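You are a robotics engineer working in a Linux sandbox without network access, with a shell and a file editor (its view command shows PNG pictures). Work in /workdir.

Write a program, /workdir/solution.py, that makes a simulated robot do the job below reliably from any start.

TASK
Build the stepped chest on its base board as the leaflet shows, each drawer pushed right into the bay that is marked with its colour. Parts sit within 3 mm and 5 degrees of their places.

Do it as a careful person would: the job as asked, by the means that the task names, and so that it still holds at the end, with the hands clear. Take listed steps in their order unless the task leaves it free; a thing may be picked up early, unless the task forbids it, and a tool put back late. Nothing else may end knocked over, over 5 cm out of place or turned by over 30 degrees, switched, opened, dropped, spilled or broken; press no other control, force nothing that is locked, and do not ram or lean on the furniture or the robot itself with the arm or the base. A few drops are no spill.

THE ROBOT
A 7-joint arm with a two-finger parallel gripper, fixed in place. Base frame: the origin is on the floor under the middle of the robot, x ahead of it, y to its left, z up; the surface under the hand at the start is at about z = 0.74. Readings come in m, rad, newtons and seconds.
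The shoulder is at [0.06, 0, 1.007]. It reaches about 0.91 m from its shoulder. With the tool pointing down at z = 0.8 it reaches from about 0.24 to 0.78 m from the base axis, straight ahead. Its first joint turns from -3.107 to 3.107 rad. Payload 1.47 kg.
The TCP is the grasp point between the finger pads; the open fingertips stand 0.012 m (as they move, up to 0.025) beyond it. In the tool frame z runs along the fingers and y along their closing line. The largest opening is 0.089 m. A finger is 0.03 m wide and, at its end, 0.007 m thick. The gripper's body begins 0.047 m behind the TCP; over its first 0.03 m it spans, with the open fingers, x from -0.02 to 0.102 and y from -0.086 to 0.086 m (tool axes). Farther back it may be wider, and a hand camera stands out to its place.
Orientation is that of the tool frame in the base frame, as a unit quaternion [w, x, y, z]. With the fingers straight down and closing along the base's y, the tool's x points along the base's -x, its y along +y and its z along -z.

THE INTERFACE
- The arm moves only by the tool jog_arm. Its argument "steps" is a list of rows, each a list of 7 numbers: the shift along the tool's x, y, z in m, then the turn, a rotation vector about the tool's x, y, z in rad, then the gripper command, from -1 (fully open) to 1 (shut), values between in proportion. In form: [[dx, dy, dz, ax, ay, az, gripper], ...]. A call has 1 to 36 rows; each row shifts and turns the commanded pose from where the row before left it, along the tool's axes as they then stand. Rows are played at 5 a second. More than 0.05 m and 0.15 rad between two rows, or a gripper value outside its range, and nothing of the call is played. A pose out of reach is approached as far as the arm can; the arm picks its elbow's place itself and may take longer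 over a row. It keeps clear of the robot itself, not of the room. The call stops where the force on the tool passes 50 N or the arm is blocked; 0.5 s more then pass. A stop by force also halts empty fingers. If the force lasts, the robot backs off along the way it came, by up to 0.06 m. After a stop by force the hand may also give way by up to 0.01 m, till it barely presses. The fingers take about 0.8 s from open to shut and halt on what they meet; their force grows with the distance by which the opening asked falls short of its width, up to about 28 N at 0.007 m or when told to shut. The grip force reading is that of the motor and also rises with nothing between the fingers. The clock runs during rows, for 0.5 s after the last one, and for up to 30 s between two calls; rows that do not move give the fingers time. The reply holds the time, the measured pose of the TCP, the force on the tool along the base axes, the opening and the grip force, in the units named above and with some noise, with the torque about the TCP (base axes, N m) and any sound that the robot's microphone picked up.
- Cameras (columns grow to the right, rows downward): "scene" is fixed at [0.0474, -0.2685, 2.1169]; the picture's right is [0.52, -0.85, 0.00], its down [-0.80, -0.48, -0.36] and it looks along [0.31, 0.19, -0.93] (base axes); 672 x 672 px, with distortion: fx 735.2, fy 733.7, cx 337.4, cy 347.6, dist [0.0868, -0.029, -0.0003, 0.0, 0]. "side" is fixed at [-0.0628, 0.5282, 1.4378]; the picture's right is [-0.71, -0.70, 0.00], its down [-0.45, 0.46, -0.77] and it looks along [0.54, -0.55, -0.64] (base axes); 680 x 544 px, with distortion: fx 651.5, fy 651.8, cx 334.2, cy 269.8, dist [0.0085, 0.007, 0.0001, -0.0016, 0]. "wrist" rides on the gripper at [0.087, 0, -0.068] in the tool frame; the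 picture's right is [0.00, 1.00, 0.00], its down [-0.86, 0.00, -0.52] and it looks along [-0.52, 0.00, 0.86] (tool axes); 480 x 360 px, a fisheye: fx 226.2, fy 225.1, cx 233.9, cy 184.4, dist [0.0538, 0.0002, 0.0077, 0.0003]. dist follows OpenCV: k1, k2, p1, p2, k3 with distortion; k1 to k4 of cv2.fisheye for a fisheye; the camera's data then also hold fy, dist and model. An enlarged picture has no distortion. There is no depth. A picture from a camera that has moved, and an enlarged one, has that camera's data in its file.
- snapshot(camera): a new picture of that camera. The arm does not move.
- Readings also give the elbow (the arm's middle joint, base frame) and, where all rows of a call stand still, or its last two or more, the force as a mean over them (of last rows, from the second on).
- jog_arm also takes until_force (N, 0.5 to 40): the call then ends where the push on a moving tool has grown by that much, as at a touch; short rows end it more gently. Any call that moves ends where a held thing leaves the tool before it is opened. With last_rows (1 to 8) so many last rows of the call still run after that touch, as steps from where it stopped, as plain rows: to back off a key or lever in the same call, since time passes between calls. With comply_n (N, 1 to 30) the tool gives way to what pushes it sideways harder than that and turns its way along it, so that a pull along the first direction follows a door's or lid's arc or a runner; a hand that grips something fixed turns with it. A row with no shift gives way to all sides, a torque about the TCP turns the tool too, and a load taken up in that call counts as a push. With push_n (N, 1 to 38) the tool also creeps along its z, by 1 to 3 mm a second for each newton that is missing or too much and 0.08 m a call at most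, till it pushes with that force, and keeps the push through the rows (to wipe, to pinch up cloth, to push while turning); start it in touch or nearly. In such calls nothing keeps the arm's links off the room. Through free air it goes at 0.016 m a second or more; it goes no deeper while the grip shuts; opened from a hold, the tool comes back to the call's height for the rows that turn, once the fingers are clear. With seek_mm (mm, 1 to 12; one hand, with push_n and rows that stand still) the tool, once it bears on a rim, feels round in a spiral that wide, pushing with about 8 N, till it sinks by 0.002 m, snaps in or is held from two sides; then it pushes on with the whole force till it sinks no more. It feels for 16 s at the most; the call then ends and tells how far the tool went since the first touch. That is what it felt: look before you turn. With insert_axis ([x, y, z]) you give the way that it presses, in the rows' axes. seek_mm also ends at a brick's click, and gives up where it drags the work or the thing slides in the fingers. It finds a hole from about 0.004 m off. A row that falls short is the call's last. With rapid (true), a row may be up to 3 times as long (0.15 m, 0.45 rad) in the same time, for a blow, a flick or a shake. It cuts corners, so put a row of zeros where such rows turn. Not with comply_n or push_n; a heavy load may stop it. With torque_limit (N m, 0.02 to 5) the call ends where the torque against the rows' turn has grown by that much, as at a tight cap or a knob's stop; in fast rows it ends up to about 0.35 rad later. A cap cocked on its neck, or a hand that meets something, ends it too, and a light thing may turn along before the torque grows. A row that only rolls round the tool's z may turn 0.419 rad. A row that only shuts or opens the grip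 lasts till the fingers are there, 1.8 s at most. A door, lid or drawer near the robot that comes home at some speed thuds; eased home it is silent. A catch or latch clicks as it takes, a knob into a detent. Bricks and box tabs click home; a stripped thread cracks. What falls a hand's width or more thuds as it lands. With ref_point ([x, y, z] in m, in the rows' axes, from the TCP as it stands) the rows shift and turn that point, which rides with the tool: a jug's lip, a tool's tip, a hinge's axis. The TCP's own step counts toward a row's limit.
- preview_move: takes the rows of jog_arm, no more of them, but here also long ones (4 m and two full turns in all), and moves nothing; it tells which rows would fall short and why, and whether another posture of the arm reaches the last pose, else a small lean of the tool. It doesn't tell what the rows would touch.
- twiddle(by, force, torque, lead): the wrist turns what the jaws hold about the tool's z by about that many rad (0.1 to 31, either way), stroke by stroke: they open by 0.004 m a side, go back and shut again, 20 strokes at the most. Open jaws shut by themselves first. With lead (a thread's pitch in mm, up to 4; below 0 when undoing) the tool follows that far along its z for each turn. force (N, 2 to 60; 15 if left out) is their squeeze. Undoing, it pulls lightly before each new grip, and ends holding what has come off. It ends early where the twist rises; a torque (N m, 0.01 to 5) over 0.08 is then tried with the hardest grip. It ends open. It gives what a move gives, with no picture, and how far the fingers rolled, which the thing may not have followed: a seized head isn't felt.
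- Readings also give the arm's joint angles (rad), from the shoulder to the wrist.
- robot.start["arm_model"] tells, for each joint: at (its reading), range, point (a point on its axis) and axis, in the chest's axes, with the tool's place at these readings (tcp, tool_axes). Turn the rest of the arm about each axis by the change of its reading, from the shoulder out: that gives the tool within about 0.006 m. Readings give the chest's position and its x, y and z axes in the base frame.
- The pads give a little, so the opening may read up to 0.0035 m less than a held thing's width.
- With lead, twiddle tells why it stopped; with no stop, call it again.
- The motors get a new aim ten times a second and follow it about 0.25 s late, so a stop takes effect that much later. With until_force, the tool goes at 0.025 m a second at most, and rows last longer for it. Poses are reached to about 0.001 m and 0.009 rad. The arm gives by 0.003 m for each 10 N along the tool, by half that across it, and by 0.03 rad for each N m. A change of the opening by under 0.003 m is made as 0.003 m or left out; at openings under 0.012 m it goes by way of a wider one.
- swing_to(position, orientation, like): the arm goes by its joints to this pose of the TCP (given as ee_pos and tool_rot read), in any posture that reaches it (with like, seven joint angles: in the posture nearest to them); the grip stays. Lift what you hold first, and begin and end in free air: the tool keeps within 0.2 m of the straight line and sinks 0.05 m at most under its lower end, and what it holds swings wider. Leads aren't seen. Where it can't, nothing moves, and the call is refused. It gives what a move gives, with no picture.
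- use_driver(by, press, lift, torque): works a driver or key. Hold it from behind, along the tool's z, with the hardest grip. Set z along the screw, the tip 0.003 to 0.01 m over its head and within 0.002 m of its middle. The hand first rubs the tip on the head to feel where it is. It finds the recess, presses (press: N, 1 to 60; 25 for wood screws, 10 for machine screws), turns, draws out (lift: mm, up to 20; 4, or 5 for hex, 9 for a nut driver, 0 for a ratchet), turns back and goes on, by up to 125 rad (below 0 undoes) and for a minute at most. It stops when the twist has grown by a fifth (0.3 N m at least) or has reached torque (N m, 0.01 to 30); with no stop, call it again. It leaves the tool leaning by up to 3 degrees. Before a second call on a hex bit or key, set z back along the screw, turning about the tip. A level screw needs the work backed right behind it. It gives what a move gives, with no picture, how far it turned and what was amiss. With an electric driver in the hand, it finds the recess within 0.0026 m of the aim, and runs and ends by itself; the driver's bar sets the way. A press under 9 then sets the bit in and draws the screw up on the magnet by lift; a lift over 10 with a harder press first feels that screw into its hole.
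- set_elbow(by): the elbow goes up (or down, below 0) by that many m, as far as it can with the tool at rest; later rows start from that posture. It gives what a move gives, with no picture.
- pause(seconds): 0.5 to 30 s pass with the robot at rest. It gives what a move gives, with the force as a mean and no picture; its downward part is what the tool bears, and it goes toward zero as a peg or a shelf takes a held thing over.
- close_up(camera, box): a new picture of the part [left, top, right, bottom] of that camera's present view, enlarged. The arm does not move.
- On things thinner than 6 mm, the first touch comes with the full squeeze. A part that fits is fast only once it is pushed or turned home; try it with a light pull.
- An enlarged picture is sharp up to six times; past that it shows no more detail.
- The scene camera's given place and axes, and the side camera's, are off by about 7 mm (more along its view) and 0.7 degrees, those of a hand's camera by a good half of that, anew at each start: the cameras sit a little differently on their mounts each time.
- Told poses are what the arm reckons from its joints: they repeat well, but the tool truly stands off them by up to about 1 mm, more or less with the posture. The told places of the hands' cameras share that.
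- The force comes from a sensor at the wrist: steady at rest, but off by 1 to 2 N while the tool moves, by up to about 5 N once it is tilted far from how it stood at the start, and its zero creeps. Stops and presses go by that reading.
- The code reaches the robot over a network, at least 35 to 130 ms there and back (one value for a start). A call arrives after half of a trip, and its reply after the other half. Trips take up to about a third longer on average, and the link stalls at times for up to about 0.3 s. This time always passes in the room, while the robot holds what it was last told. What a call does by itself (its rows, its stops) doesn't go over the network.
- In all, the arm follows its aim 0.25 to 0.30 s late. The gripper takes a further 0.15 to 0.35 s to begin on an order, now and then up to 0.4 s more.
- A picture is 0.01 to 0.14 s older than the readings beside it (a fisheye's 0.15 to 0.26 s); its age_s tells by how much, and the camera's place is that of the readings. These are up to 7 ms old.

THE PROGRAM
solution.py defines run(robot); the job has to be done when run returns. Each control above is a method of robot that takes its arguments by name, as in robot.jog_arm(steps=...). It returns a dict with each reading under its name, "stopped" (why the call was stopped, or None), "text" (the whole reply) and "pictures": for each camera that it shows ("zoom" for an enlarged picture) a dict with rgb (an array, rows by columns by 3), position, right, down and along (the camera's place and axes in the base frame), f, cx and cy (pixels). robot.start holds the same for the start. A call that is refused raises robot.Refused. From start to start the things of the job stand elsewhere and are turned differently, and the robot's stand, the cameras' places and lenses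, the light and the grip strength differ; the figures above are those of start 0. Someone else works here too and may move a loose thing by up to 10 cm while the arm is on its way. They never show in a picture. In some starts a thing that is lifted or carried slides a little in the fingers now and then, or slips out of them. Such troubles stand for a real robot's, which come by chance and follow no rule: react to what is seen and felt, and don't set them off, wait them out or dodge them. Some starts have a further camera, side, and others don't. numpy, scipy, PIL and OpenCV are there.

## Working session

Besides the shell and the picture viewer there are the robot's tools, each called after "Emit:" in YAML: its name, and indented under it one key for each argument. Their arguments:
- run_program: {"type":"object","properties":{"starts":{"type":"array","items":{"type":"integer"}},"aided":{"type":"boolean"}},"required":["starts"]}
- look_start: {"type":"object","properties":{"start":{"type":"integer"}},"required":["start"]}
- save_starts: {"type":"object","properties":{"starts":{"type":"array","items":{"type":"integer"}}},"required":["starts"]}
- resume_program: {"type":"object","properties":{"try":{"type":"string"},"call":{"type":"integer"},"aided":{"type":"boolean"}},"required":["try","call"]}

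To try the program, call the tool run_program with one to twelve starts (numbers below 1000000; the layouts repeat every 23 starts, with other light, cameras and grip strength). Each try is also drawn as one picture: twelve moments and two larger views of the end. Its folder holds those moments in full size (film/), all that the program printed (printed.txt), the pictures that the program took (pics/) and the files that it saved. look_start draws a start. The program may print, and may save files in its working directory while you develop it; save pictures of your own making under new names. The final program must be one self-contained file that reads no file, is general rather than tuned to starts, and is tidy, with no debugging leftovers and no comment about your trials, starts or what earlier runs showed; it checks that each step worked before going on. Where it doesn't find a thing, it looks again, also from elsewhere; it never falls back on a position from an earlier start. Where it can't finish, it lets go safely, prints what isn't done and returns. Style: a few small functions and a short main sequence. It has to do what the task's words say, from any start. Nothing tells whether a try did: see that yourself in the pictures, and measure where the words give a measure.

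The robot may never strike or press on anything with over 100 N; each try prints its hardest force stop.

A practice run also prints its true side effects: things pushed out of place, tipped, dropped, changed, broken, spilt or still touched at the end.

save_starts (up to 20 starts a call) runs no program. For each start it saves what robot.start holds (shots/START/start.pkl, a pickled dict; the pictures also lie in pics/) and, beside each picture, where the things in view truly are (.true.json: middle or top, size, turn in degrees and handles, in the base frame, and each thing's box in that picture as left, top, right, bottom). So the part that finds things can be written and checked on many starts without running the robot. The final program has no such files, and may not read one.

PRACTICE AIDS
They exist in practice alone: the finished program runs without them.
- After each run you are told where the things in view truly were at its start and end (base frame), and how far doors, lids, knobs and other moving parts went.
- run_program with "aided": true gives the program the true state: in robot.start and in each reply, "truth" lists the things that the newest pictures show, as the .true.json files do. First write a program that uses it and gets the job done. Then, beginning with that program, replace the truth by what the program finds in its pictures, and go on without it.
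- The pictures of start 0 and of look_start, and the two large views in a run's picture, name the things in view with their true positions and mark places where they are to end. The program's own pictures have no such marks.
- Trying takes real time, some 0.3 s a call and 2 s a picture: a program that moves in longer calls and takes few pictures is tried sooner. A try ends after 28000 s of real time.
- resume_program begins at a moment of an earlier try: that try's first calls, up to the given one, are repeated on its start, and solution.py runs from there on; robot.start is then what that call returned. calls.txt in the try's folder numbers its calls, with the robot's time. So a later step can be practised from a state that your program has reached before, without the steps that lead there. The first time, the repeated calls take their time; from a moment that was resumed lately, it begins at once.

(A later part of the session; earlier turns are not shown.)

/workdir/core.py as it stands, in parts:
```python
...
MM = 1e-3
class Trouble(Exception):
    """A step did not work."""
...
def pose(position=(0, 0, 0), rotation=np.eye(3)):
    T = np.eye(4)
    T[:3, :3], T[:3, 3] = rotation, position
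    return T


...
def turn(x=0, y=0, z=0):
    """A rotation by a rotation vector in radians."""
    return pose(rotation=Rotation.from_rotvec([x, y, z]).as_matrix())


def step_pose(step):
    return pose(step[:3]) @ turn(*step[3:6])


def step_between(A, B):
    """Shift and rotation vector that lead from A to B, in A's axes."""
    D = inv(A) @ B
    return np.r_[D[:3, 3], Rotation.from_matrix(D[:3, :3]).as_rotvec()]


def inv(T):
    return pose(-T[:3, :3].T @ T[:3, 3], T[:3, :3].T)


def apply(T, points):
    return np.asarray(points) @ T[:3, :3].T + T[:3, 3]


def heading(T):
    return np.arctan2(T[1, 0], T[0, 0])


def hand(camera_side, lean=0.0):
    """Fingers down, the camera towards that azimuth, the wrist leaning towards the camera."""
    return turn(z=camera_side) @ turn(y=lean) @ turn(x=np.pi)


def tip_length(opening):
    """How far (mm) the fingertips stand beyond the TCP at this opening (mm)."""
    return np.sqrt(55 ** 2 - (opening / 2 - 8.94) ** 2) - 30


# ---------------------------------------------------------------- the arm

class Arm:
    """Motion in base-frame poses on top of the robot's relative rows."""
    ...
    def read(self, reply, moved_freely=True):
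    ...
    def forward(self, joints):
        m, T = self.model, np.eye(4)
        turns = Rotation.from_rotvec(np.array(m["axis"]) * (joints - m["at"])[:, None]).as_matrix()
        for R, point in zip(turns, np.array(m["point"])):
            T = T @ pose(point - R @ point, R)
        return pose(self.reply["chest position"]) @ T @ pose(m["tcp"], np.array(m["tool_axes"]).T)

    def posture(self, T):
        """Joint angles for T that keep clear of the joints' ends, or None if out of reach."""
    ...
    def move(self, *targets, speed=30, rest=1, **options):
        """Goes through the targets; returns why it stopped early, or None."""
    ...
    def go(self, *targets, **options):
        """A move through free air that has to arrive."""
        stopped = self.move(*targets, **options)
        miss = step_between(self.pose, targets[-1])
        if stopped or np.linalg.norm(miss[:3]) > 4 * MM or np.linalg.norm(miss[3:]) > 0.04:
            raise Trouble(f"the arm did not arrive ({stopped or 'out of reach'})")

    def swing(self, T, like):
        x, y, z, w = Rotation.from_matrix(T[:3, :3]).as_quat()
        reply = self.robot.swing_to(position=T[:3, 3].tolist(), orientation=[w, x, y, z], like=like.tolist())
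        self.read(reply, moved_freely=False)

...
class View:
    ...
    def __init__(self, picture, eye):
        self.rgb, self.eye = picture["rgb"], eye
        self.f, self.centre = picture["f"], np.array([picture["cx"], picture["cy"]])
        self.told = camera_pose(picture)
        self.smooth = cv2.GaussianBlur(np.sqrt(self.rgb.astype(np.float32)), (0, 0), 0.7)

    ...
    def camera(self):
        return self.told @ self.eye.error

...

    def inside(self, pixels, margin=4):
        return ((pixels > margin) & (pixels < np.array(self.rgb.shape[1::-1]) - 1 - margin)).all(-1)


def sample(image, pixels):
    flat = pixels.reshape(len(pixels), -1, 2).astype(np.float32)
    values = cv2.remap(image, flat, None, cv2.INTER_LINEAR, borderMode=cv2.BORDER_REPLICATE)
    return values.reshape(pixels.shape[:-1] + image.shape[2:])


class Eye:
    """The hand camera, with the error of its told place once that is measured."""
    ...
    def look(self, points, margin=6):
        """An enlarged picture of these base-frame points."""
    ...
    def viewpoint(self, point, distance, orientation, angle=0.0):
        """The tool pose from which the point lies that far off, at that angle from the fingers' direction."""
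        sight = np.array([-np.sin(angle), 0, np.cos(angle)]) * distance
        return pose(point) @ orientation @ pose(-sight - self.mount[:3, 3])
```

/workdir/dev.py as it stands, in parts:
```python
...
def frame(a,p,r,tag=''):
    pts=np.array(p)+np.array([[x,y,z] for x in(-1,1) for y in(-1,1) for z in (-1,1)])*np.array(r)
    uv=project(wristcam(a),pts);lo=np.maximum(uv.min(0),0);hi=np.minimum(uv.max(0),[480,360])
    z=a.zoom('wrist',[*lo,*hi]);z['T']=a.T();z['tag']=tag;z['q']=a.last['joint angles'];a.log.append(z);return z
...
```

View /workdir/m0.png

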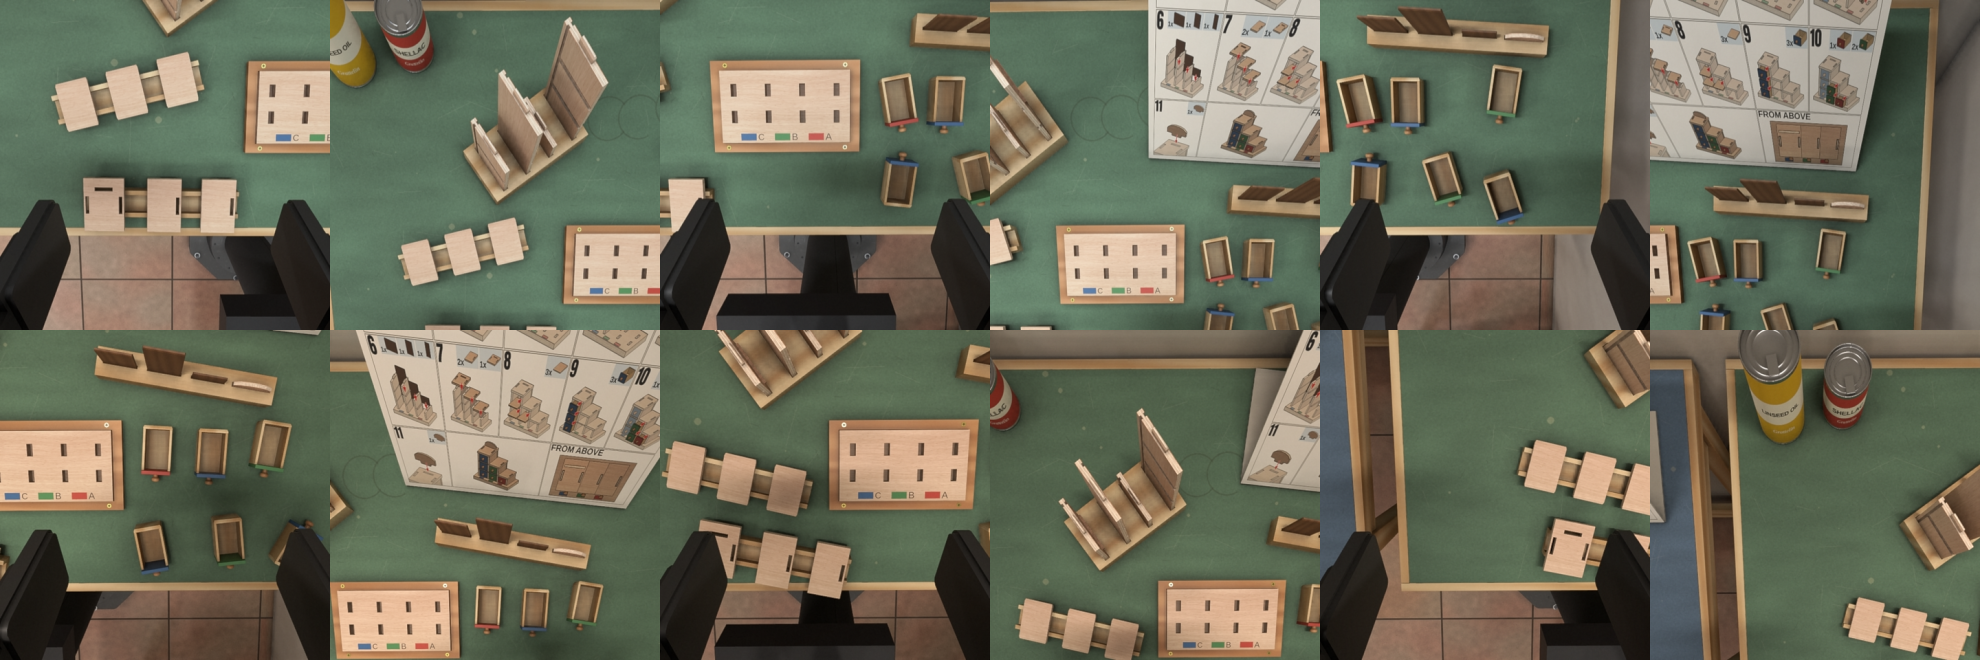

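```bash
cd /workdir; cat > vision.py <<'E'
from core import *


# ---------------------------------------------------------------- shapes (mm; x right, y to the back, z up)

def ring(x0, x1, y0, y1, z):
    corners = [(x0, y0, z), (x1, y0, z), (x1, y1, z), (x0, y1, z)]
    return [(corners[k], corners[(k + 1) % 4]) for k in range(4)]


def posts(xs, ys, z0, z1):
    return [((x, y, z0), (x, y, z1)) for x in xs for y in ys]


def along_y(xs, y0, y1, zs):
    return [((x, y0, z), (x, y1, z)) for x in xs for z in zs]


def along_x(x0, x1, ys, zs):
    return [((x0, y, z), (x1, y, z)) for y in ys for z in zs]


class Shape:
    """Edges to fit, blocks that hide and obstruct, and the light and dark patches seen from above."""

    def __init__(self, edges, blocks, plan=(), plan_z=0, rest=0, half_turn=False):
        self.edges = np.array(edges, float).reshape(-1, 2, 3) * MM
        self.blocks = np.array(blocks, float).reshape(-1, 3, 2) * MM
        self.plan, self.plan_z, self.rest, self.half_turn = plan, plan_z, rest, half_turn
        self.size = self.blocks[..., 1].max(0) / MM
        bounds = np.c_[self.blocks[..., 0].min(0), self.blocks[..., 1].max(0)]
        self.corners = np.array(np.meshgrid(*bounds)).reshape(3, -1).T


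COLUMNS = (-85.5, -28.5, 28.5, 85.5)
BAYS = (-57, 0, 57)
FLOORS = (0, 44.3, 88.3)
ROOFS = (126, 82, 38)
BASE_HEIGHT = 18
MARKS = [(x - 18.9, x + 6.9, -62, -50.1) for x in BAYS]


def base_board():
    holes = [(x - 4.8, x + 4.8, y - 10.3, y + 10.3) for x in COLUMNS for y in (-22, 22)]
    outline = (-107.9, 107.9, -65.9, 53.9)
    edges = [edge for box in holes + MARKS + [outline] for edge in ring(*box, 0)]
    return Shape(edges, [(*outline, -BASE_HEIGHT, 0)], [(*outline, 1)] + [(*box, -1) for box in holes + MARKS],
                 rest=BASE_HEIGHT)


def upright(height, sides, ledge):
    """sides: for each grooved face (-1 left, 1 right) the heights of its shelf grooves."""
    edges = along_y((-4.2, 4.2), -45, 34, [height]) + along_x(-4.2, 4.2, (-45, 45), [height])
    edges += along_y((-4.2, 4.2), 40, 45, [height]) + posts((-4.5, 4.5), (-45, 45), 0, height)
    edges += along_x(-4.5, 4.5, [-45], [0])
    for side in sides:
        edges += along_y([1.7 * side], 35, 39.6, [height]) + along_x(1.7 * side, 4.2 * side, (35, 39.6), [height])
    blocks = [(-4.5, 4.5, -45, 45, 0, height), (-2.7, 2.7, -15, 15, height, height + 7.5)]
    blocks += [(4.5, 8.5, -35, 34, height - 50, height - 44)] * ledge
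    return Shape(edges, blocks, [(-4.3, 4.3, -45, 45, 1)], height, rest=18.6, half_turn=True)


def back_panel(height, rest):
    edges = posts((-26.3, 26.3), (-2, 2), 3, height - 2) + along_x(-25, 25, (-2, 2), [height])
    edges += along_y((-26, 26), -2, 2, [height - 0.3])
    return Shape(edges, [(-26.3, 26.3, -2, 2, 0, height)], rest=rest, half_turn=True)


def crest_strip():
    outline = [(-30, 0), (-30, 12.5), (-19.5, 19.5), (-6.5, 22.5), (6.5, 22.5), (19.5, 19.5), (30, 12.5), (30, 0)]
    edges = [((a[0], y, a[1]), (b[0], y, b[1])) for a, b in zip(outline, outline[1:]) for y in (-2.8, 2.8)]
    edges += along_y((-30, 30), -3, 3, [12.5])
    return Shape(edges, [(-30, 30, -3, 3, 0, 12.5), (-19.5, 19.5, -3, 3, 0, 19.5), (-6.5, 6.5, -3, 3, 0, 22.5)],
                 rest=22.5, half_turn=True)


def top_board(half, slots):
    outline = (-half, half, -46.9, 46.9)
    edges = [edge for box in [outline] + slots for edge in ring(*box, 8)] + ring(*outline, 0)
    return Shape(edges, [(*outline, 0, 8)], [(*outline, 1)] + [(*box, -1) for box in slots], 8, rest=20.3)


def shelf_board():
    edges = along_y((-26.4, 26.4), -35.5, 35.5, (6, 0)) + along_x(-24, 24, (-39.2, 39.2), (6, 0))
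    outline = (-26.4, 26.4, -39.2, 39.2)
    return Shape(edges, [(*outline, 0, 6)], [(*outline, 1)], 6, rest=20.4, half_turn=True)


def drawer_box():
    edges = ring(-23.2, 23.2, 0, 6, 37) + along_y((-23.2, 23.2, -19.3, 19.3), 7, 72, [32])
    edges += along_x(-19, 19, [73], [32]) + along_x(-20, 20, [77.5], [31]) + posts((-23.2, 23.2), [0], 0, 37)
    edges += along_y((-23.2, 23.2), 7, 72, [0]) + along_x(-23.2, 23.2, [0], [0])
    blocks = [(-23.2, 23.2, 0, 6, 0, 37), (-23.2, 23.2, 6, 77.5, 0, 31), (-6.5, 6.5, -14, 0, 12, 25)]
    return Shape(edges, blocks, [(-23.2, 23.2, 6, 77.5, 1), (-19.3, 19.3, 6, 73, -1)], 32)


BASE = base_board()
UPRIGHTS = {"tall end upright": upright(126, [1], False), "tall inner upright": upright(126, [-1, 1], True),
            "medium upright": upright(82, [-1, 1], True), "short upright": upright(38, [-1], False)}
PANELS = {"tall back panel": back_panel(125.5, 3.7), "medium back panel": back_panel(81.5, 5.7),
          "short back panel": back_panel(37.5, 15.7)}
CREST = crest_strip()
NARROW_TOP = top_board(28.9, [(20, 25.9, -15.5, 15.5)])
WIDE_TOP = top_board(34.4, [(25.5, 31.4, -15.4, 15.4), (-31.4, -25.5, -15.4, 15.4), (-15.3, 15.3, 27, 33.6)])
SHELF = shelf_board()
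DRAWER = drawer_box()
PANEL_RACK = Shape(ring(-145, 145, -17, 17, 28), [(-145, 145, -17, 17, 0, 28)], [(-145, 145, -17, 17, 1)], 28,
                   half_turn=True)


# ---------------------------------------------------------------- finding and fitting

def search(views, shape, floor, centre, extent, count=1, grain=1.5 * MM):
    """The best places, as (score, pose), where the shape's plan shows within extent of centre."""
    height = floor + (shape.rest + shape.plan_z) * MM
    corner = np.asarray(centre[:2]) - extent
    size = tuple(int(n) for n in 2 * np.asarray(extent) * np.ones(2) / grain)
    to_base = np.array([[grain, 0, corner[0]], [0, grain, corner[1]], [0, 0, height], [0, 0, 1]])
    field, weight = np.zeros(size[::-1] + (2,), np.float32), np.zeros(size[::-1], np.float32)
    for view in views:
        lens = np.array([[view.f, 0, view.centre[0]], [0, view.f, view.centre[1]], [0, 0, 1]])
        warp = lens @ inv(view.camera)[:3] @ to_base
        flat, seen = (cv2.warpPerspective(image, warp, size, flags=cv2.INTER_LINEAR | cv2.WARP_INVERSE_MAP)
                      for image in (view.smooth[..., 0].copy(), view.clear()))
        seen = cv2.erode((seen > 0.99).astype(np.float32), np.ones((7, 7), np.uint8))
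        slope = np.dstack(np.gradient(cv2.GaussianBlur(flat, (0, 0), 0.8)))[..., ::-1]
        field += slope * (seen / np.sqrt((slope ** 2).sum(-1) + 0.3 ** 2))[..., None]
        weight += seen
    field /= np.maximum(weight, 1)[..., None]
    light = -(np.gradient(field[..., 0], axis=1) + np.gradient(field[..., 1], axis=0))
    reach = int(np.linalg.norm(shape.corners[:, :2], axis=1).max() / grain) + 3
    grid = np.dstack(np.meshgrid(*[np.arange(-reach, reach + 1) * grain / MM] * 2))
    rim = sum(2 * (x1 - x0 + y1 - y0) for x0, x1, y0, y1, _ in shape.plan) * MM / grain
    best, yaws = np.zeros_like(light), np.zeros_like(light)
    for yaw in np.arange(-np.pi, 0 if shape.half_turn else np.pi, 2.0 / reach):
        x, y = np.moveaxis(grid @ turn(z=yaw)[:2, :2], -1, 0)
        mask = sum(sign * np.clip(np.minimum(x - x0, x1 - x) * MM / grain + 0.5, 0, 1)
                   * np.clip(np.minimum(y - y0, y1 - y) * MM / grain + 0.5, 0, 1) for x0, x1, y0, y1, sign in shape.plan)
        score = cv2.filter2D(light, -1, mask.astype(np.float32) / rim, borderType=cv2.BORDER_CONSTANT)
        yaws[score > best] = yaw
        best = np.maximum(best, score)
    found = []
    for _ in range(count):
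        row, column = np.unravel_index(best.argmax(), best.shape)
        place = [*(corner + np.array([column, row]) * grain), floor + shape.rest * MM]
        found.append((float(best[row, column]), pose(place) @ turn(z=yaws[row, column])))
        cv2.circle(best, (int(column), int(row)), int(20 * MM / grain), 0, -1)
    return found


def hidden(points, camera, blockers):
    """Which base-frame points lie behind one of the (pose, blocks) as seen from the camera's place."""
    behind = np.zeros(len(points), bool)
    for T, blocks in blockers:
        start = apply(inv(T), points)[:, None]
        ray = apply(inv(T), camera) - start + 1e-9
        ray /= np.linalg.norm(ray, axis=-1, keepdims=True)
        low, high = (blocks[..., 0] + 0.45 * MM - start) / ray, (blocks[..., 1] - 0.45 * MM - start) / ray
        enter, leave = np.minimum(low, high).max(-1), np.maximum(low, high).min(-1)
        behind |= ((leave > enter) & (leave > 0)).any(1)
    return behind


def edge_points(view, shape, T, blockers):
    """Points along the shape's visible edges, with their pixels and the edges' directions there."""
    ends = view.pixels(apply(T, shape.edges))
    counts = np.clip(np.linalg.norm(ends[:, 1] - ends[:, 0], axis=1) // 7, 0, 60).astype(int)
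    edge = np.repeat(np.arange(len(counts)), counts)
    share = np.concatenate([(np.arange(n) + 1) / (n + 1) for n in counts])[:, None]
    points = shape.edges[edge, 0] * (1 - share) + shape.edges[edge, 1] * share
    placed = apply(T, points)
    pixels = view.pixels(placed)
    run = view.pixels(placed + (shape.edges[edge, 1] - shape.edges[edge, 0]) @ T[:3, :3].T * 0.01) - pixels
    run /= np.linalg.norm(run, axis=1, keepdims=True) + 1e-9
    keep = view.inside(pixels) & ~hidden(placed, view.camera[:3, 3], [(T, shape.blocks), view.fingers(), *blockers])
    points, pixels, run, edge = points[keep], pixels[keep], run[keep], edge[keep]
    gap = pixels[:, None] - pixels
    across = abs(gap[..., 0] * run[:, 1] - gap[..., 1] * run[:, 0])
    crowded = (across < 3) & ((gap ** 2).sum(-1) < 64) & (abs(run @ run.T) > 0.9) & (edge[:, None] > edge)
    keep = ~crowded.any(1)
    return points[keep], pixels[keep], run[keep]


def nearest_edge(view, pixels, run, reach):
    """Offset (px) to the clearest edge across each pixel, and that edge's strength."""
    normal = run[:, ::-1] * [-1, 1]
    across = np.arange(-np.ceil(reach.max()) - 1, np.ceil(reach.max()) + 1.1, 0.5)
    spots = (pixels[:, None, None] + normal[:, None, None] * across[:, None, None]
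             + run[:, None, None] * np.arange(-3, 4)[:, None])
    profile = sample(view.smooth, spots).mean(2)
    slope = np.linalg.norm(profile[:, 2:] - profile[:, :-2], axis=-1)
    before, here, after, across = slope[:, :-2], slope[:, 1:-1], slope[:, 2:], across[2:-2]
    peaks = here * (here > before) * (here >= after) * (abs(across) <= reach[:, None])
    pick = np.arange(len(pixels)), (peaks * np.exp(-0.5 * (across / reach[:, None]) ** 2)).argmax(1)
    bend = np.minimum(before - 2 * here + after, -1e-6)[pick]
    return across[pick[1]] + np.clip(0.25 * (before - after)[pick] / bend, -0.5, 0.5), peaks[pick], normal


def refine(views, shape, T, spread, reaches=(3, 2, 1.2, 0.7, 0.5, 0.5), blockers=(), pivot=(0, 0, 0)):
    """Fits the shape's edges to the pictures. spread: how far (mm, mrad) the pose may be off, about the pivot.
    Returns the pose and the share of its visible edges that the pictures bear out."""
    start, step, support = T @ pose(pivot), np.zeros(6), 0.0
    for reach in reaches:
        slopes, misses, strengths = [], [], []
        for view in views:
            points, pixels, run = edge_points(view, shape, T, blockers)
            if len(points):
                to_camera = inv(view.camera) @ T
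                scale = view.f / apply(to_camera, points)[:, 2] * MM
                offset, strength, normal = nearest_edge(view, pixels, run, np.maximum(reach * scale, 1.5))
                push = np.c_[normal, -(normal * (pixels - view.centre)).sum(1) / view.f] @ to_camera[:3, :3]
                slopes.append(np.c_[push, np.cross(points - pivot, push)])
                misses.append(offset / scale)
                strengths.append(strength)
        if sum(map(len, misses)) < 12:
            return T, 0.0
        J, miss, strength = map(np.concatenate, (slopes, misses, strengths))
        change, stiffness = np.zeros(6), np.diag(1 / np.square(spread))
        for width in np.array([1, 0.5, 0.3, 0.3, 0.3]) * reach:
            left = miss - J @ change
            weight = np.minimum(strength / 0.5, 1) ** 2 / (1 + (left / width) ** 2) ** 2 / 0.5 ** 2
            change = np.linalg.solve((J.T * weight) @ J + stiffness, (J.T * weight) @ miss - stiffness @ step)
        step += change
        T = start @ step_pose(step * MM) @ inv(pose(pivot))
        support = float(np.mean((strength > 0.15) & (abs(miss - J @ change) < 0.7 * reach)))
    return T, support


FREE = (20, 20, 20, 50, 50, 100)
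FLAT = (10, 10, 0.7, 3, 3, 100)


def find_base(arm, eye):
    """A first pose of the base board, from high above."""
    for y in (0, 0.25, -0.25):
        stand = eye.viewpoint([0.52, y, 0.74], 0.47, hand(0, -0.42), 0.42)
        arm.swing(stand, arm.posture(stand))
        arm.move(rest=2)
        view = eye.look([[x, y + side, 0.74] for x in (0.3, 0.75) for side in (-0.27, 0, 0.27)], 0)
        T = search([view], BASE, 0.74, (0.52, y), 0.3)[0][1]
        T, support = refine([view], BASE, T, FREE, (6, 4, 3, 2, 1.2, 1.2))
        if support > 0.7:
            return T
    raise Trouble("the base board was not found")


def calibrate(arm, eye, base):
    """Measures the camera's mounting error from several sides of the base board; returns the board's pose."""
    sights = []
    for side, lean in ((-1.7, 0.3), (-1.6, -0.45), (0, -0.5), (0, 0.1), (1.6, -0.45), (1.7, 0.3)):
        stand = eye.viewpoint(base[:3, 3], 0.27, hand(heading(base) + np.pi / 2 + side, lean), 0.35)
        arm.go(stand, rest=2)
        view = eye.look(apply(base, BASE.corners), 18)
        T = search([view], BASE, base[2, 3] - BASE_HEIGHT * MM, base[:2, 3], 0.16, grain=2 * MM)[0][1]
        T, support = refine([view], BASE, T, FREE, (6, 4, 3, 2, 1.2, 0.7, 0.5, 0.5))
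        if support > 0.7:
            sights.append((view, view.pixels(apply(T, BASE.edges[:, 0]))))
    if len(sights) < 4:
        raise Trouble("the base board could not be measured")

    def misses(x):
        points = apply(base @ step_pose(x[6:] * MM), BASE.edges[:, 0])
        return np.concatenate([(view.pixels(points, view.told @ step_pose(x[:6] * MM)) - seen).ravel() * 270 / view.f
                               for view, seen in sights] + [x[:6] / 20])
    x = least_squares(misses, np.zeros(12), loss="soft_l1", f_scale=0.3).x
    eye.error = step_pose(x[:6] * MM)
    base = base @ step_pose(x[6:] * MM)
    return pose(base[:3, 3]) @ turn(z=heading(base))


def survey(arm, eye, base, offset=0.0):
    """Pictures of the whole bench from three places high above it."""
    views, floor = [], base[2, 3] - BASE_HEIGHT * MM
    sides = np.array([0.32, 0, -0.32]) * (1 if arm.pose[1, 3] > base[1, 3] else -1)
    for y in base[1, 3] + sides + offset:
        x = base[0, 3] - 0.04
        stand = eye.viewpoint([x, y, floor], 0.47, hand(0, -0.42), 0.42)
        arm.swing(stand, arm.posture(stand))
        arm.move(rest=2)
        for near, far in ((-0.2, 0.2), (0.08, 0.52)):
            views.append(eye.look([[x + a, y + b, floor] for a in (near, far) for b in (-0.25, 0, 0.25)], 0))
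    return views
E
python3 - <<'E'
s=open('/workdir/core.py').read()
s=s.replace('''        self.rgb, self.eye = picture["rgb"], eye
''','''        self.rgb, self.eye, self.opening = picture["rgb"], eye, eye.arm.opening
''')
s=s.replace('''    def inside(self, pixels''','''    def fingers(self):
        return self.tool, finger_blocks(self.opening)

    def clear(self):
        """1 where the fingers do not fill the picture."""
        mask = np.ones(self.rgb.shape[:2], np.float32)
        for block in finger_blocks(self.opening):
            corners = self.pixels(apply(self.tool, box_corners(block)))
            cv2.fillConvexPoly(mask, cv2.convexHull(np.clip(corners, -5000, 5000).astype(np.int32)), 0)
        return mask

    def inside(self, pixels''')
s=s.replace('''# ---------------------------------------------------------------- the arm
''','''def finger_blocks(opening):
    """The fingers, their links and the gripper's body, in the tool frame."""
    tip, half = tip_length(opening), opening / 2
    blocks = [(-23, 23, -52, 52, -150, -46)]
    for side in (-1, 1):
        blocks += [(-16.5, 16.5, *sorted([side * (half - 0.7), side * (half + 8)]), tip - 43, tip + 1),
                   (-9, 9, *sorted([side * half, side * (half + 13)]), tip - 43, tip - 7),
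                   (-15, 15, *sorted([side * half, side * (half + 42)]), -70, tip - 43)]
    return np.array(blocks).reshape(-1, 3, 2) * MM


def box_corners(bounds):
    return np.array(np.meshgrid(*bounds)).reshape(3, -1).T


# ---------------------------------------------------------------- the arm
''')
open('/workdir/core.py','w').write(s)
s=open('/workdir/vision.py').read()
s=s.replace('''        bounds = np.c_[self.blocks[..., 0].min(0), self.blocks[..., 1].max(0)]
        self.corners = np.array(np.meshgrid(*bounds)).reshape(3, -1).T
''','''        self.corners = box_corners(np.c_[self.blocks[..., 0].min(0), self.blocks[..., 1].max(0)])
''')
open('/workdir/vision.py','w').write(s)
E
cat > solution.py <<'E'
import sys,pickle,time
sys.path.insert(0,'/workdir')
import vision
from vision import *
np.set_printoptions(suppress=True,precision=1,linewidth=200)
def run(robot):
    arm=Arm(robot);eye=Eye(arm)
    r0=vision.refine;sup=[]
    def r(*a,**k):
        o=r0(*a,**k);sup.append(round(o[1],2));return o
    vision.refine=r
    arm.go(pose([0,0,1.1-arm.pose[2,3]])@arm.pose)
    base=calibrate(arm,eye,find_base(arm,eye))
    V=survey(arm,eye,base)
    eye.arm=None
    pickle.dump((V,base),open('views.pkl','wb'))
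    print(sup,base[:3,3]*1e3,round(np.degrees(heading(base)),1),step_between(np.eye(4),eye.error)*1e3)
E
```

```text
(no output)
```

Emit:
run_program:
  starts: [0,3,5,6,8,11]

```text
start 0: the program ran to its end; ended at 45 s after 28 calls; force stops 0; side effects: none; picture: runs/008_start0/film.png
truly, at the start (base frame, m): tall end upright middle [0.686, 0.182, 0.819], turned -61.0 degrees; tall inner upright middle [0.736, 0.093, 0.819], turned -61.0 degrees; medium upright middle [0.662, 0.224, 0.797], turned -61.0 degrees; short upright middle [0.711, 0.138, 0.775], turned -61.0 degrees; tall back panel middle [0.648, -0.281, 0.807], turned -90.0 degrees; medium back panel middle [0.648, -0.212, 0.787], turned -90.0 degrees; short back panel middle [0.647, -0.351, 0.775], turned -90.0 degrees; wide top board middle [0.335, 0.253, 0.764], turned -88.0 degrees; narrow top board middle [0.338, 0.15, 0.764], turned -88.0 degrees; narrow top board middle [0.341, 0.057, 0.764], turned -88.0 degrees; crest strip middle [0.647, -0.421, 0.77], turned -90.0 degrees; blue chest drawer middle [0.496, -0.339, 0.758], turned 99.0 degrees; shelf board middle [0.458, 0.334, 0.763], turned -68.0 degrees; blue chest drawer middle [0.347, -0.231, 0.758], turned -82.0 degrees; shelf board middle [0.49, 0.255, 0.763], turned -68.0 degrees; blue chest drawer middle [0.348, -0.447, 0.758], turned -79.0 degrees
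truly, at the end (base frame, m): tall end upright middle [0.686, 0.182, 0.819], turned -61.0 degrees; tall inner upright middle [0.736, 0.093, 0.819], turned -61.0 degrees; medium upright middle [0.662, 0.224, 0.797], turned -61.0 degrees; short upright middle [0.711, 0.138, 0.775], turned -61.0 degrees; tall back panel middle [0.648, -0.281, 0.807], turned -90.0 degrees; medium back panel middle [0.648, -0.212, 0.787], turned -90.0 degrees; short back panel middle [0.647, -0.351, 0.775], turned -90.0 degrees; wide top board middle [0.335, 0.253, 0.764], turned -88.0 degrees; narrow top board middle [0.338, 0.15, 0.764], turned -88.0 degrees; narrow top board middle [0.341, 0.057, 0.764], turned -88.0 degrees; crest strip middle [0.647, -0.421, 0.77], turned -90.0 degrees; blue chest drawer middle [0.496, -0.339, 0.758], turned 99.0 degrees; shelf board middle [0.458, 0.334, 0.763], turned -68.0 degrees; blue chest drawer middle [0.347, -0.231, 0.758], turned -82.0 degrees; shelf board middle [0.49, 0.255, 0.763], turned -68.0 degrees; blue chest drawer middle [0.348, -0.447, 0.758], turned -79.0 degrees
[1.0, 1.0, 1.0, 1.0, 1.0, 1.0, 1.0] [515.5 -30.5 758.7] -90.1 [ -2.6  -0.7  14.1  10.  -10.3  -4.8]

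start 3: the program ran to its end; ended at 46 s after 28 calls; force stops 0; side effects: none; picture: runs/008_start3/film.png
truly, at the start (base frame, m): tall end upright middle [0.764, 0.299, 0.819], turned -55.0 degrees; tall inner upright middle [0.823, 0.216, 0.819], turned -55.0 degrees; medium upright middle [0.736, 0.338, 0.797], turned -55.0 degrees; short upright middle [0.793, 0.258, 0.775], turned -55.0 degrees; tall back panel middle [0.673, -0.248, 0.807], turned -94.0 degrees; medium back panel middle [0.678, -0.178, 0.787], turned -94.0 degrees; short back panel middle [0.669, -0.318, 0.775], turned -94.0 degrees; wide top board middle [0.394, 0.438, 0.764], turned -91.0 degrees; narrow top board middle [0.393, 0.335, 0.764], turned -91.0 degrees; narrow top board middle [0.391, 0.242, 0.764], turned -91.0 degrees; crest strip middle [0.664, -0.388, 0.77], turned -94.0 degrees; blue chest drawer middle [0.559, -0.197, 0.758], turned -91.0 degrees; shelf board middle [0.564, 0.478, 0.763], turned -77.0 degrees; blue chest drawer middle [0.436, -0.123, 0.758], turned 84.0 degrees; shelf board middle [0.584, 0.395, 0.763], turned -77.0 degrees; blue chest drawer middle [0.399, -0.358, 0.758], turned -72.0 degrees
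truly, at the end (base frame, m): tall end upright middle [0.764, 0.299, 0.819], turned -55.0 degrees; tall inner upright middle [0.823, 0.216, 0.819], turned -55.0 degrees; medium upright middle [0.736, 0.338, 0.797], turned -55.0 degrees; short upright middle [0.793, 0.258, 0.775], turned -55.0 degrees; tall back panel middle [0.673, -0.248, 0.807], turned -94.0 degrees; medium back panel middle [0.678, -0.178, 0.787], turned -94.0 degrees; short back panel middle [0.669, -0.318, 0.775], turned -94.0 degrees; wide top board middle [0.394, 0.438, 0.764], turned -91.0 degrees; narrow top board middle [0.393, 0.335, 0.764], turned -91.0 degrees; narrow top board middle [0.391, 0.242, 0.764], turned -91.0 degrees; crest strip middle [0.664, -0.388, 0.77], turned -94.0 degrees; blue chest drawer middle [0.559, -0.197, 0.758], turned -91.0 degrees; shelf board middle [0.564, 0.478, 0.763], turned -77.0 degrees; blue chest drawer middle [0.436, -0.123, 0.758], turned 84.0 degrees; shelf board middle [0.584, 0.395, 0.763], turned -77.0 degrees; blue chest drawer middle [0.399, -0.358, 0.758], turned -72.0 degrees
[1.0, 1.0, 1.0, 1.0, 0.98, 1.0, 1.0] [565.6  71.  758. ] -90.7 [  0.1  -0.1   0.4  -2.8 -13.4   9.7]

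start 5: the program ran to its end; ended at 45 s after 28 calls; force stops 0; side effects: none; picture: runs/008_start5/film.png
truly, at the start (base frame, m): tall end upright middle [0.662, 0.192, 0.819], turned -61.0 degrees; tall inner upright middle [0.712, 0.103, 0.819], turned -61.0 degrees; medium upright middle [0.639, 0.234, 0.797], turned -61.0 degrees; short upright middle [0.687, 0.148, 0.775], turned -61.0 degrees; tall back panel middle [0.604, -0.389, 0.807], turned -89.0 degrees; medium back panel middle [0.603, -0.319, 0.787], turned -89.0 degrees; short back panel middle [0.605, -0.459, 0.775], turned -89.0 degrees; wide top board middle [0.374, 0.235, 0.764], turned -100.0 degrees; narrow top board middle [0.357, 0.133, 0.764], turned -100.0 degrees; narrow top board middle [0.342, 0.042, 0.764], turned -100.0 degrees; crest strip middle [0.605, -0.529, 0.77], turned -89.0 degrees; blue chest drawer middle [0.489, -0.367, 0.758], turned -105.0 degrees; shelf board middle [0.481, 0.332, 0.763], turned -78.0 degrees; blue chest drawer middle [0.355, -0.236, 0.758], turned 173.0 degrees; shelf board middle [0.498, 0.249, 0.763], turned -78.0 degrees; blue chest drawer middle [0.376, -0.477, 0.758], turned 16.0 degrees
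truly, at the end (base frame, m): tall end upright middle [0.662, 0.192, 0.819], turned -61.0 degrees; tall inner upright middle [0.712, 0.103, 0.819], turned -61.0 degrees; medium upright middle [0.639, 0.234, 0.797], turned -61.0 degrees; short upright middle [0.687, 0.148, 0.775], turned -61.0 degrees; tall back panel middle [0.604, -0.389, 0.807], turned -89.0 degrees; medium back panel middle [0.603, -0.319, 0.787], turned -89.0 degrees; short back panel middle [0.605, -0.459, 0.775], turned -89.0 degrees; wide top board middle [0.374, 0.235, 0.764], turned -100.0 degrees; narrow top board middle [0.357, 0.133, 0.764], turned -100.0 degrees; narrow top board middle [0.342, 0.042, 0.764], turned -100.0 degrees; crest strip middle [0.605, -0.529, 0.77], turned -89.0 degrees; blue chest drawer middle [0.489, -0.367, 0.758], turned -105.0 degrees; shelf board middle [0.481, 0.332, 0.763], turned -78.0 degrees; blue chest drawer middle [0.355, -0.236, 0.758], turned 173.0 degrees; shelf board middle [0.498, 0.249, 0.763], turned -78.0 degrees; blue chest drawer middle [0.376, -0.477, 0.758], turned 16.0 degrees
[1.0, 1.0, 1.0, 1.0, 1.0, 1.0, 1.0] [515.2 -80.  758.1] -90.1 [-0.4  2.8 -3.8 -2.6  3.6  0.9]

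start 6: the program ran to its end; ended at 48 s after 28 calls; force stops 0; side effects: none; picture: runs/008_start6/film.png
truly, at the start (base frame, m): tall end upright middle [0.665, 0.326, 0.819], turned -88.0 degrees; tall inner upright middle [0.669, 0.224, 0.819], turned -88.0 degrees; medium upright middle [0.663, 0.374, 0.797], turned -88.0 degrees; short upright middle [0.667, 0.276, 0.775], turned -88.0 degrees; tall back panel middle [0.656, -0.316, 0.807], turned -94.0 degrees; medium back panel middle [0.661, -0.246, 0.787], turned -94.0 degrees; short back panel middle [0.651, -0.386, 0.775], turned -94.0 degrees; wide top board middle [0.408, 0.421, 0.764], turned -88.0 degrees; narrow top board middle [0.411, 0.317, 0.764], turned -88.0 degrees; narrow top board middle [0.415, 0.225, 0.764], turned -88.0 degrees; crest strip middle [0.647, -0.456, 0.77], turned -94.0 degrees; blue chest drawer middle [0.541, -0.318, 0.758], turned -90.0 degrees; shelf board middle [0.518, 0.378, 0.763], turned -80.0 degrees; blue chest drawer middle [0.411, -0.175, 0.758], turned 135.0 degrees; shelf board middle [0.533, 0.294, 0.763], turned -80.0 degrees; blue chest drawer middle [0.445, -0.474, 0.758], turned 18.0 degrees
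truly, at the end (base frame, m): tall end upright middle [0.665, 0.326, 0.819], turned -88.0 degrees; tall inner upright middle [0.669, 0.224, 0.819], turned -88.0 degrees; medium upright middle [0.663, 0.374, 0.797], turned -88.0 degrees; short upright middle [0.667, 0.276, 0.775], turned -88.0 degrees; tall back panel middle [0.656, -0.316, 0.807], turned -94.0 degrees; medium back panel middle [0.661, -0.246, 0.787], turned -94.0 degrees; short back panel middle [0.651, -0.386, 0.775], turned -94.0 degrees; wide top board middle [0.408, 0.421, 0.764], turned -88.0 degrees; narrow top board middle [0.411, 0.317, 0.764], turned -88.0 degrees; narrow top board middle [0.415, 0.225, 0.764], turned -88.0 degrees; crest strip middle [0.647, -0.456, 0.77], turned -94.0 degrees; blue chest drawer middle [0.541, -0.318, 0.758], turned -90.0 degrees; shelf board middle [0.518, 0.378, 0.763], turned -80.0 degrees; blue chest drawer middle [0.411, -0.175, 0.758], turned 135.0 degrees; shelf board middle [0.533, 0.294, 0.763], turned -80.0 degrees; blue chest drawer middle [0.445, -0.474, 0.758], turned 18.0 degrees
[1.0, 0.96, 1.0, 1.0, 0.91, 0.99, 0.97] [564.2 -30.1 758.5] -89.5 [  0.7   2.1  -8.4  -9.5   4.2 -10.1]

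start 8: the program ran to its end; ended at 47 s after 28 calls; force stops 0; side effects: none; picture: runs/008_start8/film.png
truly, at the start (base frame, m): tall end upright middle [0.692, 0.076, 0.819], turned -54.0 degrees; tall inner upright middle [0.751, -0.007, 0.819], turned -54.0 degrees; medium upright middle [0.664, 0.115, 0.797], turned -54.0 degrees; short upright middle [0.721, 0.035, 0.775], turned -54.0 degrees; tall back panel middle [0.658, -0.327, 0.807], turned -100.0 degrees; medium back panel middle [0.67, -0.258, 0.787], turned -100.0 degrees; short back panel middle [0.646, -0.396, 0.775], turned -100.0 degrees; wide top board middle [0.367, 0.189, 0.764], turned -102.0 degrees; narrow top board middle [0.346, 0.088, 0.764], turned -102.0 degrees; narrow top board middle [0.328, -0.003, 0.764], turned -102.0 degrees; crest strip middle [0.634, -0.465, 0.77], turned -100.0 degrees; blue chest drawer middle [0.523, -0.404, 0.758], turned -93.0 degrees; shelf board middle [0.509, 0.233, 0.763], turned -103.0 degrees; blue chest drawer middle [0.361, -0.304, 0.758], turned -80.0 degrees; shelf board middle [0.489, 0.15, 0.763], turned -103.0 degrees; blue chest drawer middle [0.371, -0.556, 0.758], turned 61.0 degrees
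truly, at the end (base frame, m): tall end upright middle [0.692, 0.076, 0.819], turned -54.0 degrees; tall inner upright middle [0.751, -0.007, 0.819], turned -54.0 degrees; medium upright middle [0.664, 0.115, 0.797], turned -54.0 degrees; short upright middle [0.721, 0.035, 0.775], turned -54.0 degrees; tall back panel middle [0.658, -0.327, 0.807], turned -100.0 degrees; medium back panel middle [0.67, -0.258, 0.787], turned -100.0 degrees; short back panel middle [0.646, -0.396, 0.775], turned -100.0 degrees; wide top board middle [0.367, 0.189, 0.764], turned -102.0 degrees; narrow top board middle [0.346, 0.088, 0.764], turned -102.0 degrees; narrow top board middle [0.328, -0.003, 0.764], turned -102.0 degrees; crest strip middle [0.634, -0.465, 0.77], turned -100.0 degrees; blue chest drawer middle [0.523, -0.404, 0.758], turned -93.0 degrees; shelf board middle [0.509, 0.233, 0.763], turned -103.0 degrees; blue chest drawer middle [0.361, -0.304, 0.758], turned -80.0 degrees; shelf board middle [0.489, 0.15, 0.763], turned -103.0 degrees; blue chest drawer middle [0.371, -0.556, 0.758], turned 61.0 degrees
[1.0, 1.0, 1.0, 1.0, 0.99, 1.0, 1.0] [ 514.9 -129.8  758.3] -90.0 [-2.9  0.4  3.6 -4.4  2.7  3.1]

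start 11: the program ran to its end; ended at 47 s after 28 calls; force stops 0; side effects: none; picture: runs/008_start11/film.png
truly, at the start (base frame, m): tall end upright middle [0.669, 0.181, 0.819], turned -96.0 degrees; tall inner upright middle [0.658, 0.08, 0.819], turned -96.0 degrees; medium upright middle [0.674, 0.229, 0.797], turned -96.0 degrees; short upright middle [0.663, 0.132, 0.775], turned -96.0 degrees; tall back panel middle [0.632, -0.372, 0.807], turned -85.0 degrees; medium back panel middle [0.625, -0.302, 0.787], turned -85.0 degrees; short back panel middle [0.638, -0.442, 0.775], turned -85.0 degrees; wide top board middle [0.368, 0.327, 0.764], turned -98.0 degrees; narrow top board middle [0.354, 0.224, 0.764], turned -98.0 degrees; narrow top board middle [0.342, 0.132, 0.764], turned -98.0 degrees; crest strip middle [0.645, -0.512, 0.77], turned -85.0 degrees; blue chest drawer middle [0.531, -0.364, 0.758], turned -95.0 degrees; shelf board middle [0.479, 0.346, 0.763], turned -86.0 degrees; blue chest drawer middle [0.385, -0.284, 0.758], turned -68.0 degrees; shelf board middle [0.484, 0.261, 0.763], turned -86.0 degrees; blue chest drawer middle [0.354, -0.455, 0.758], turned -112.0 degrees
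truly, at the end (base frame, m): tall end upright middle [0.669, 0.181, 0.819], turned -96.0 degrees; tall inner upright middle [0.658, 0.08, 0.819], turned -96.0 degrees; medium upright middle [0.674, 0.229, 0.797], turned -96.0 degrees; short upright middle [0.663, 0.132, 0.775], turned -96.0 degrees; tall back panel middle [0.632, -0.372, 0.807], turned -85.0 degrees; medium back panel middle [0.625, -0.302, 0.787], turned -85.0 degrees; short back panel middle [0.638, -0.442, 0.775], turned -85.0 degrees; wide top board middle [0.368, 0.327, 0.764], turned -98.0 degrees; narrow top board middle [0.354, 0.224, 0.764], turned -98.0 degrees; narrow top board middle [0.342, 0.132, 0.764], turned -98.0 degrees; crest strip middle [0.645, -0.512, 0.77], turned -85.0 degrees; blue chest drawer middle [0.531, -0.364, 0.758], turned -95.0 degrees; shelf board middle [0.479, 0.346, 0.763], turned -86.0 degrees; blue chest drawer middle [0.385, -0.284, 0.758], turned -68.0 degrees; shelf board middle [0.484, 0.261, 0.763], turned -86.0 degrees; blue chest drawer middle [0.354, -0.455, 0.758], turned -112.0 degrees
[1.0, 0.98, 1.0, 1.0, 0.98, 1.0, 0.98] [515.7 -80.6 758.1] -90.4 [ 1.8  4.6 -6.9  5.5  0.3  7.4]
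```

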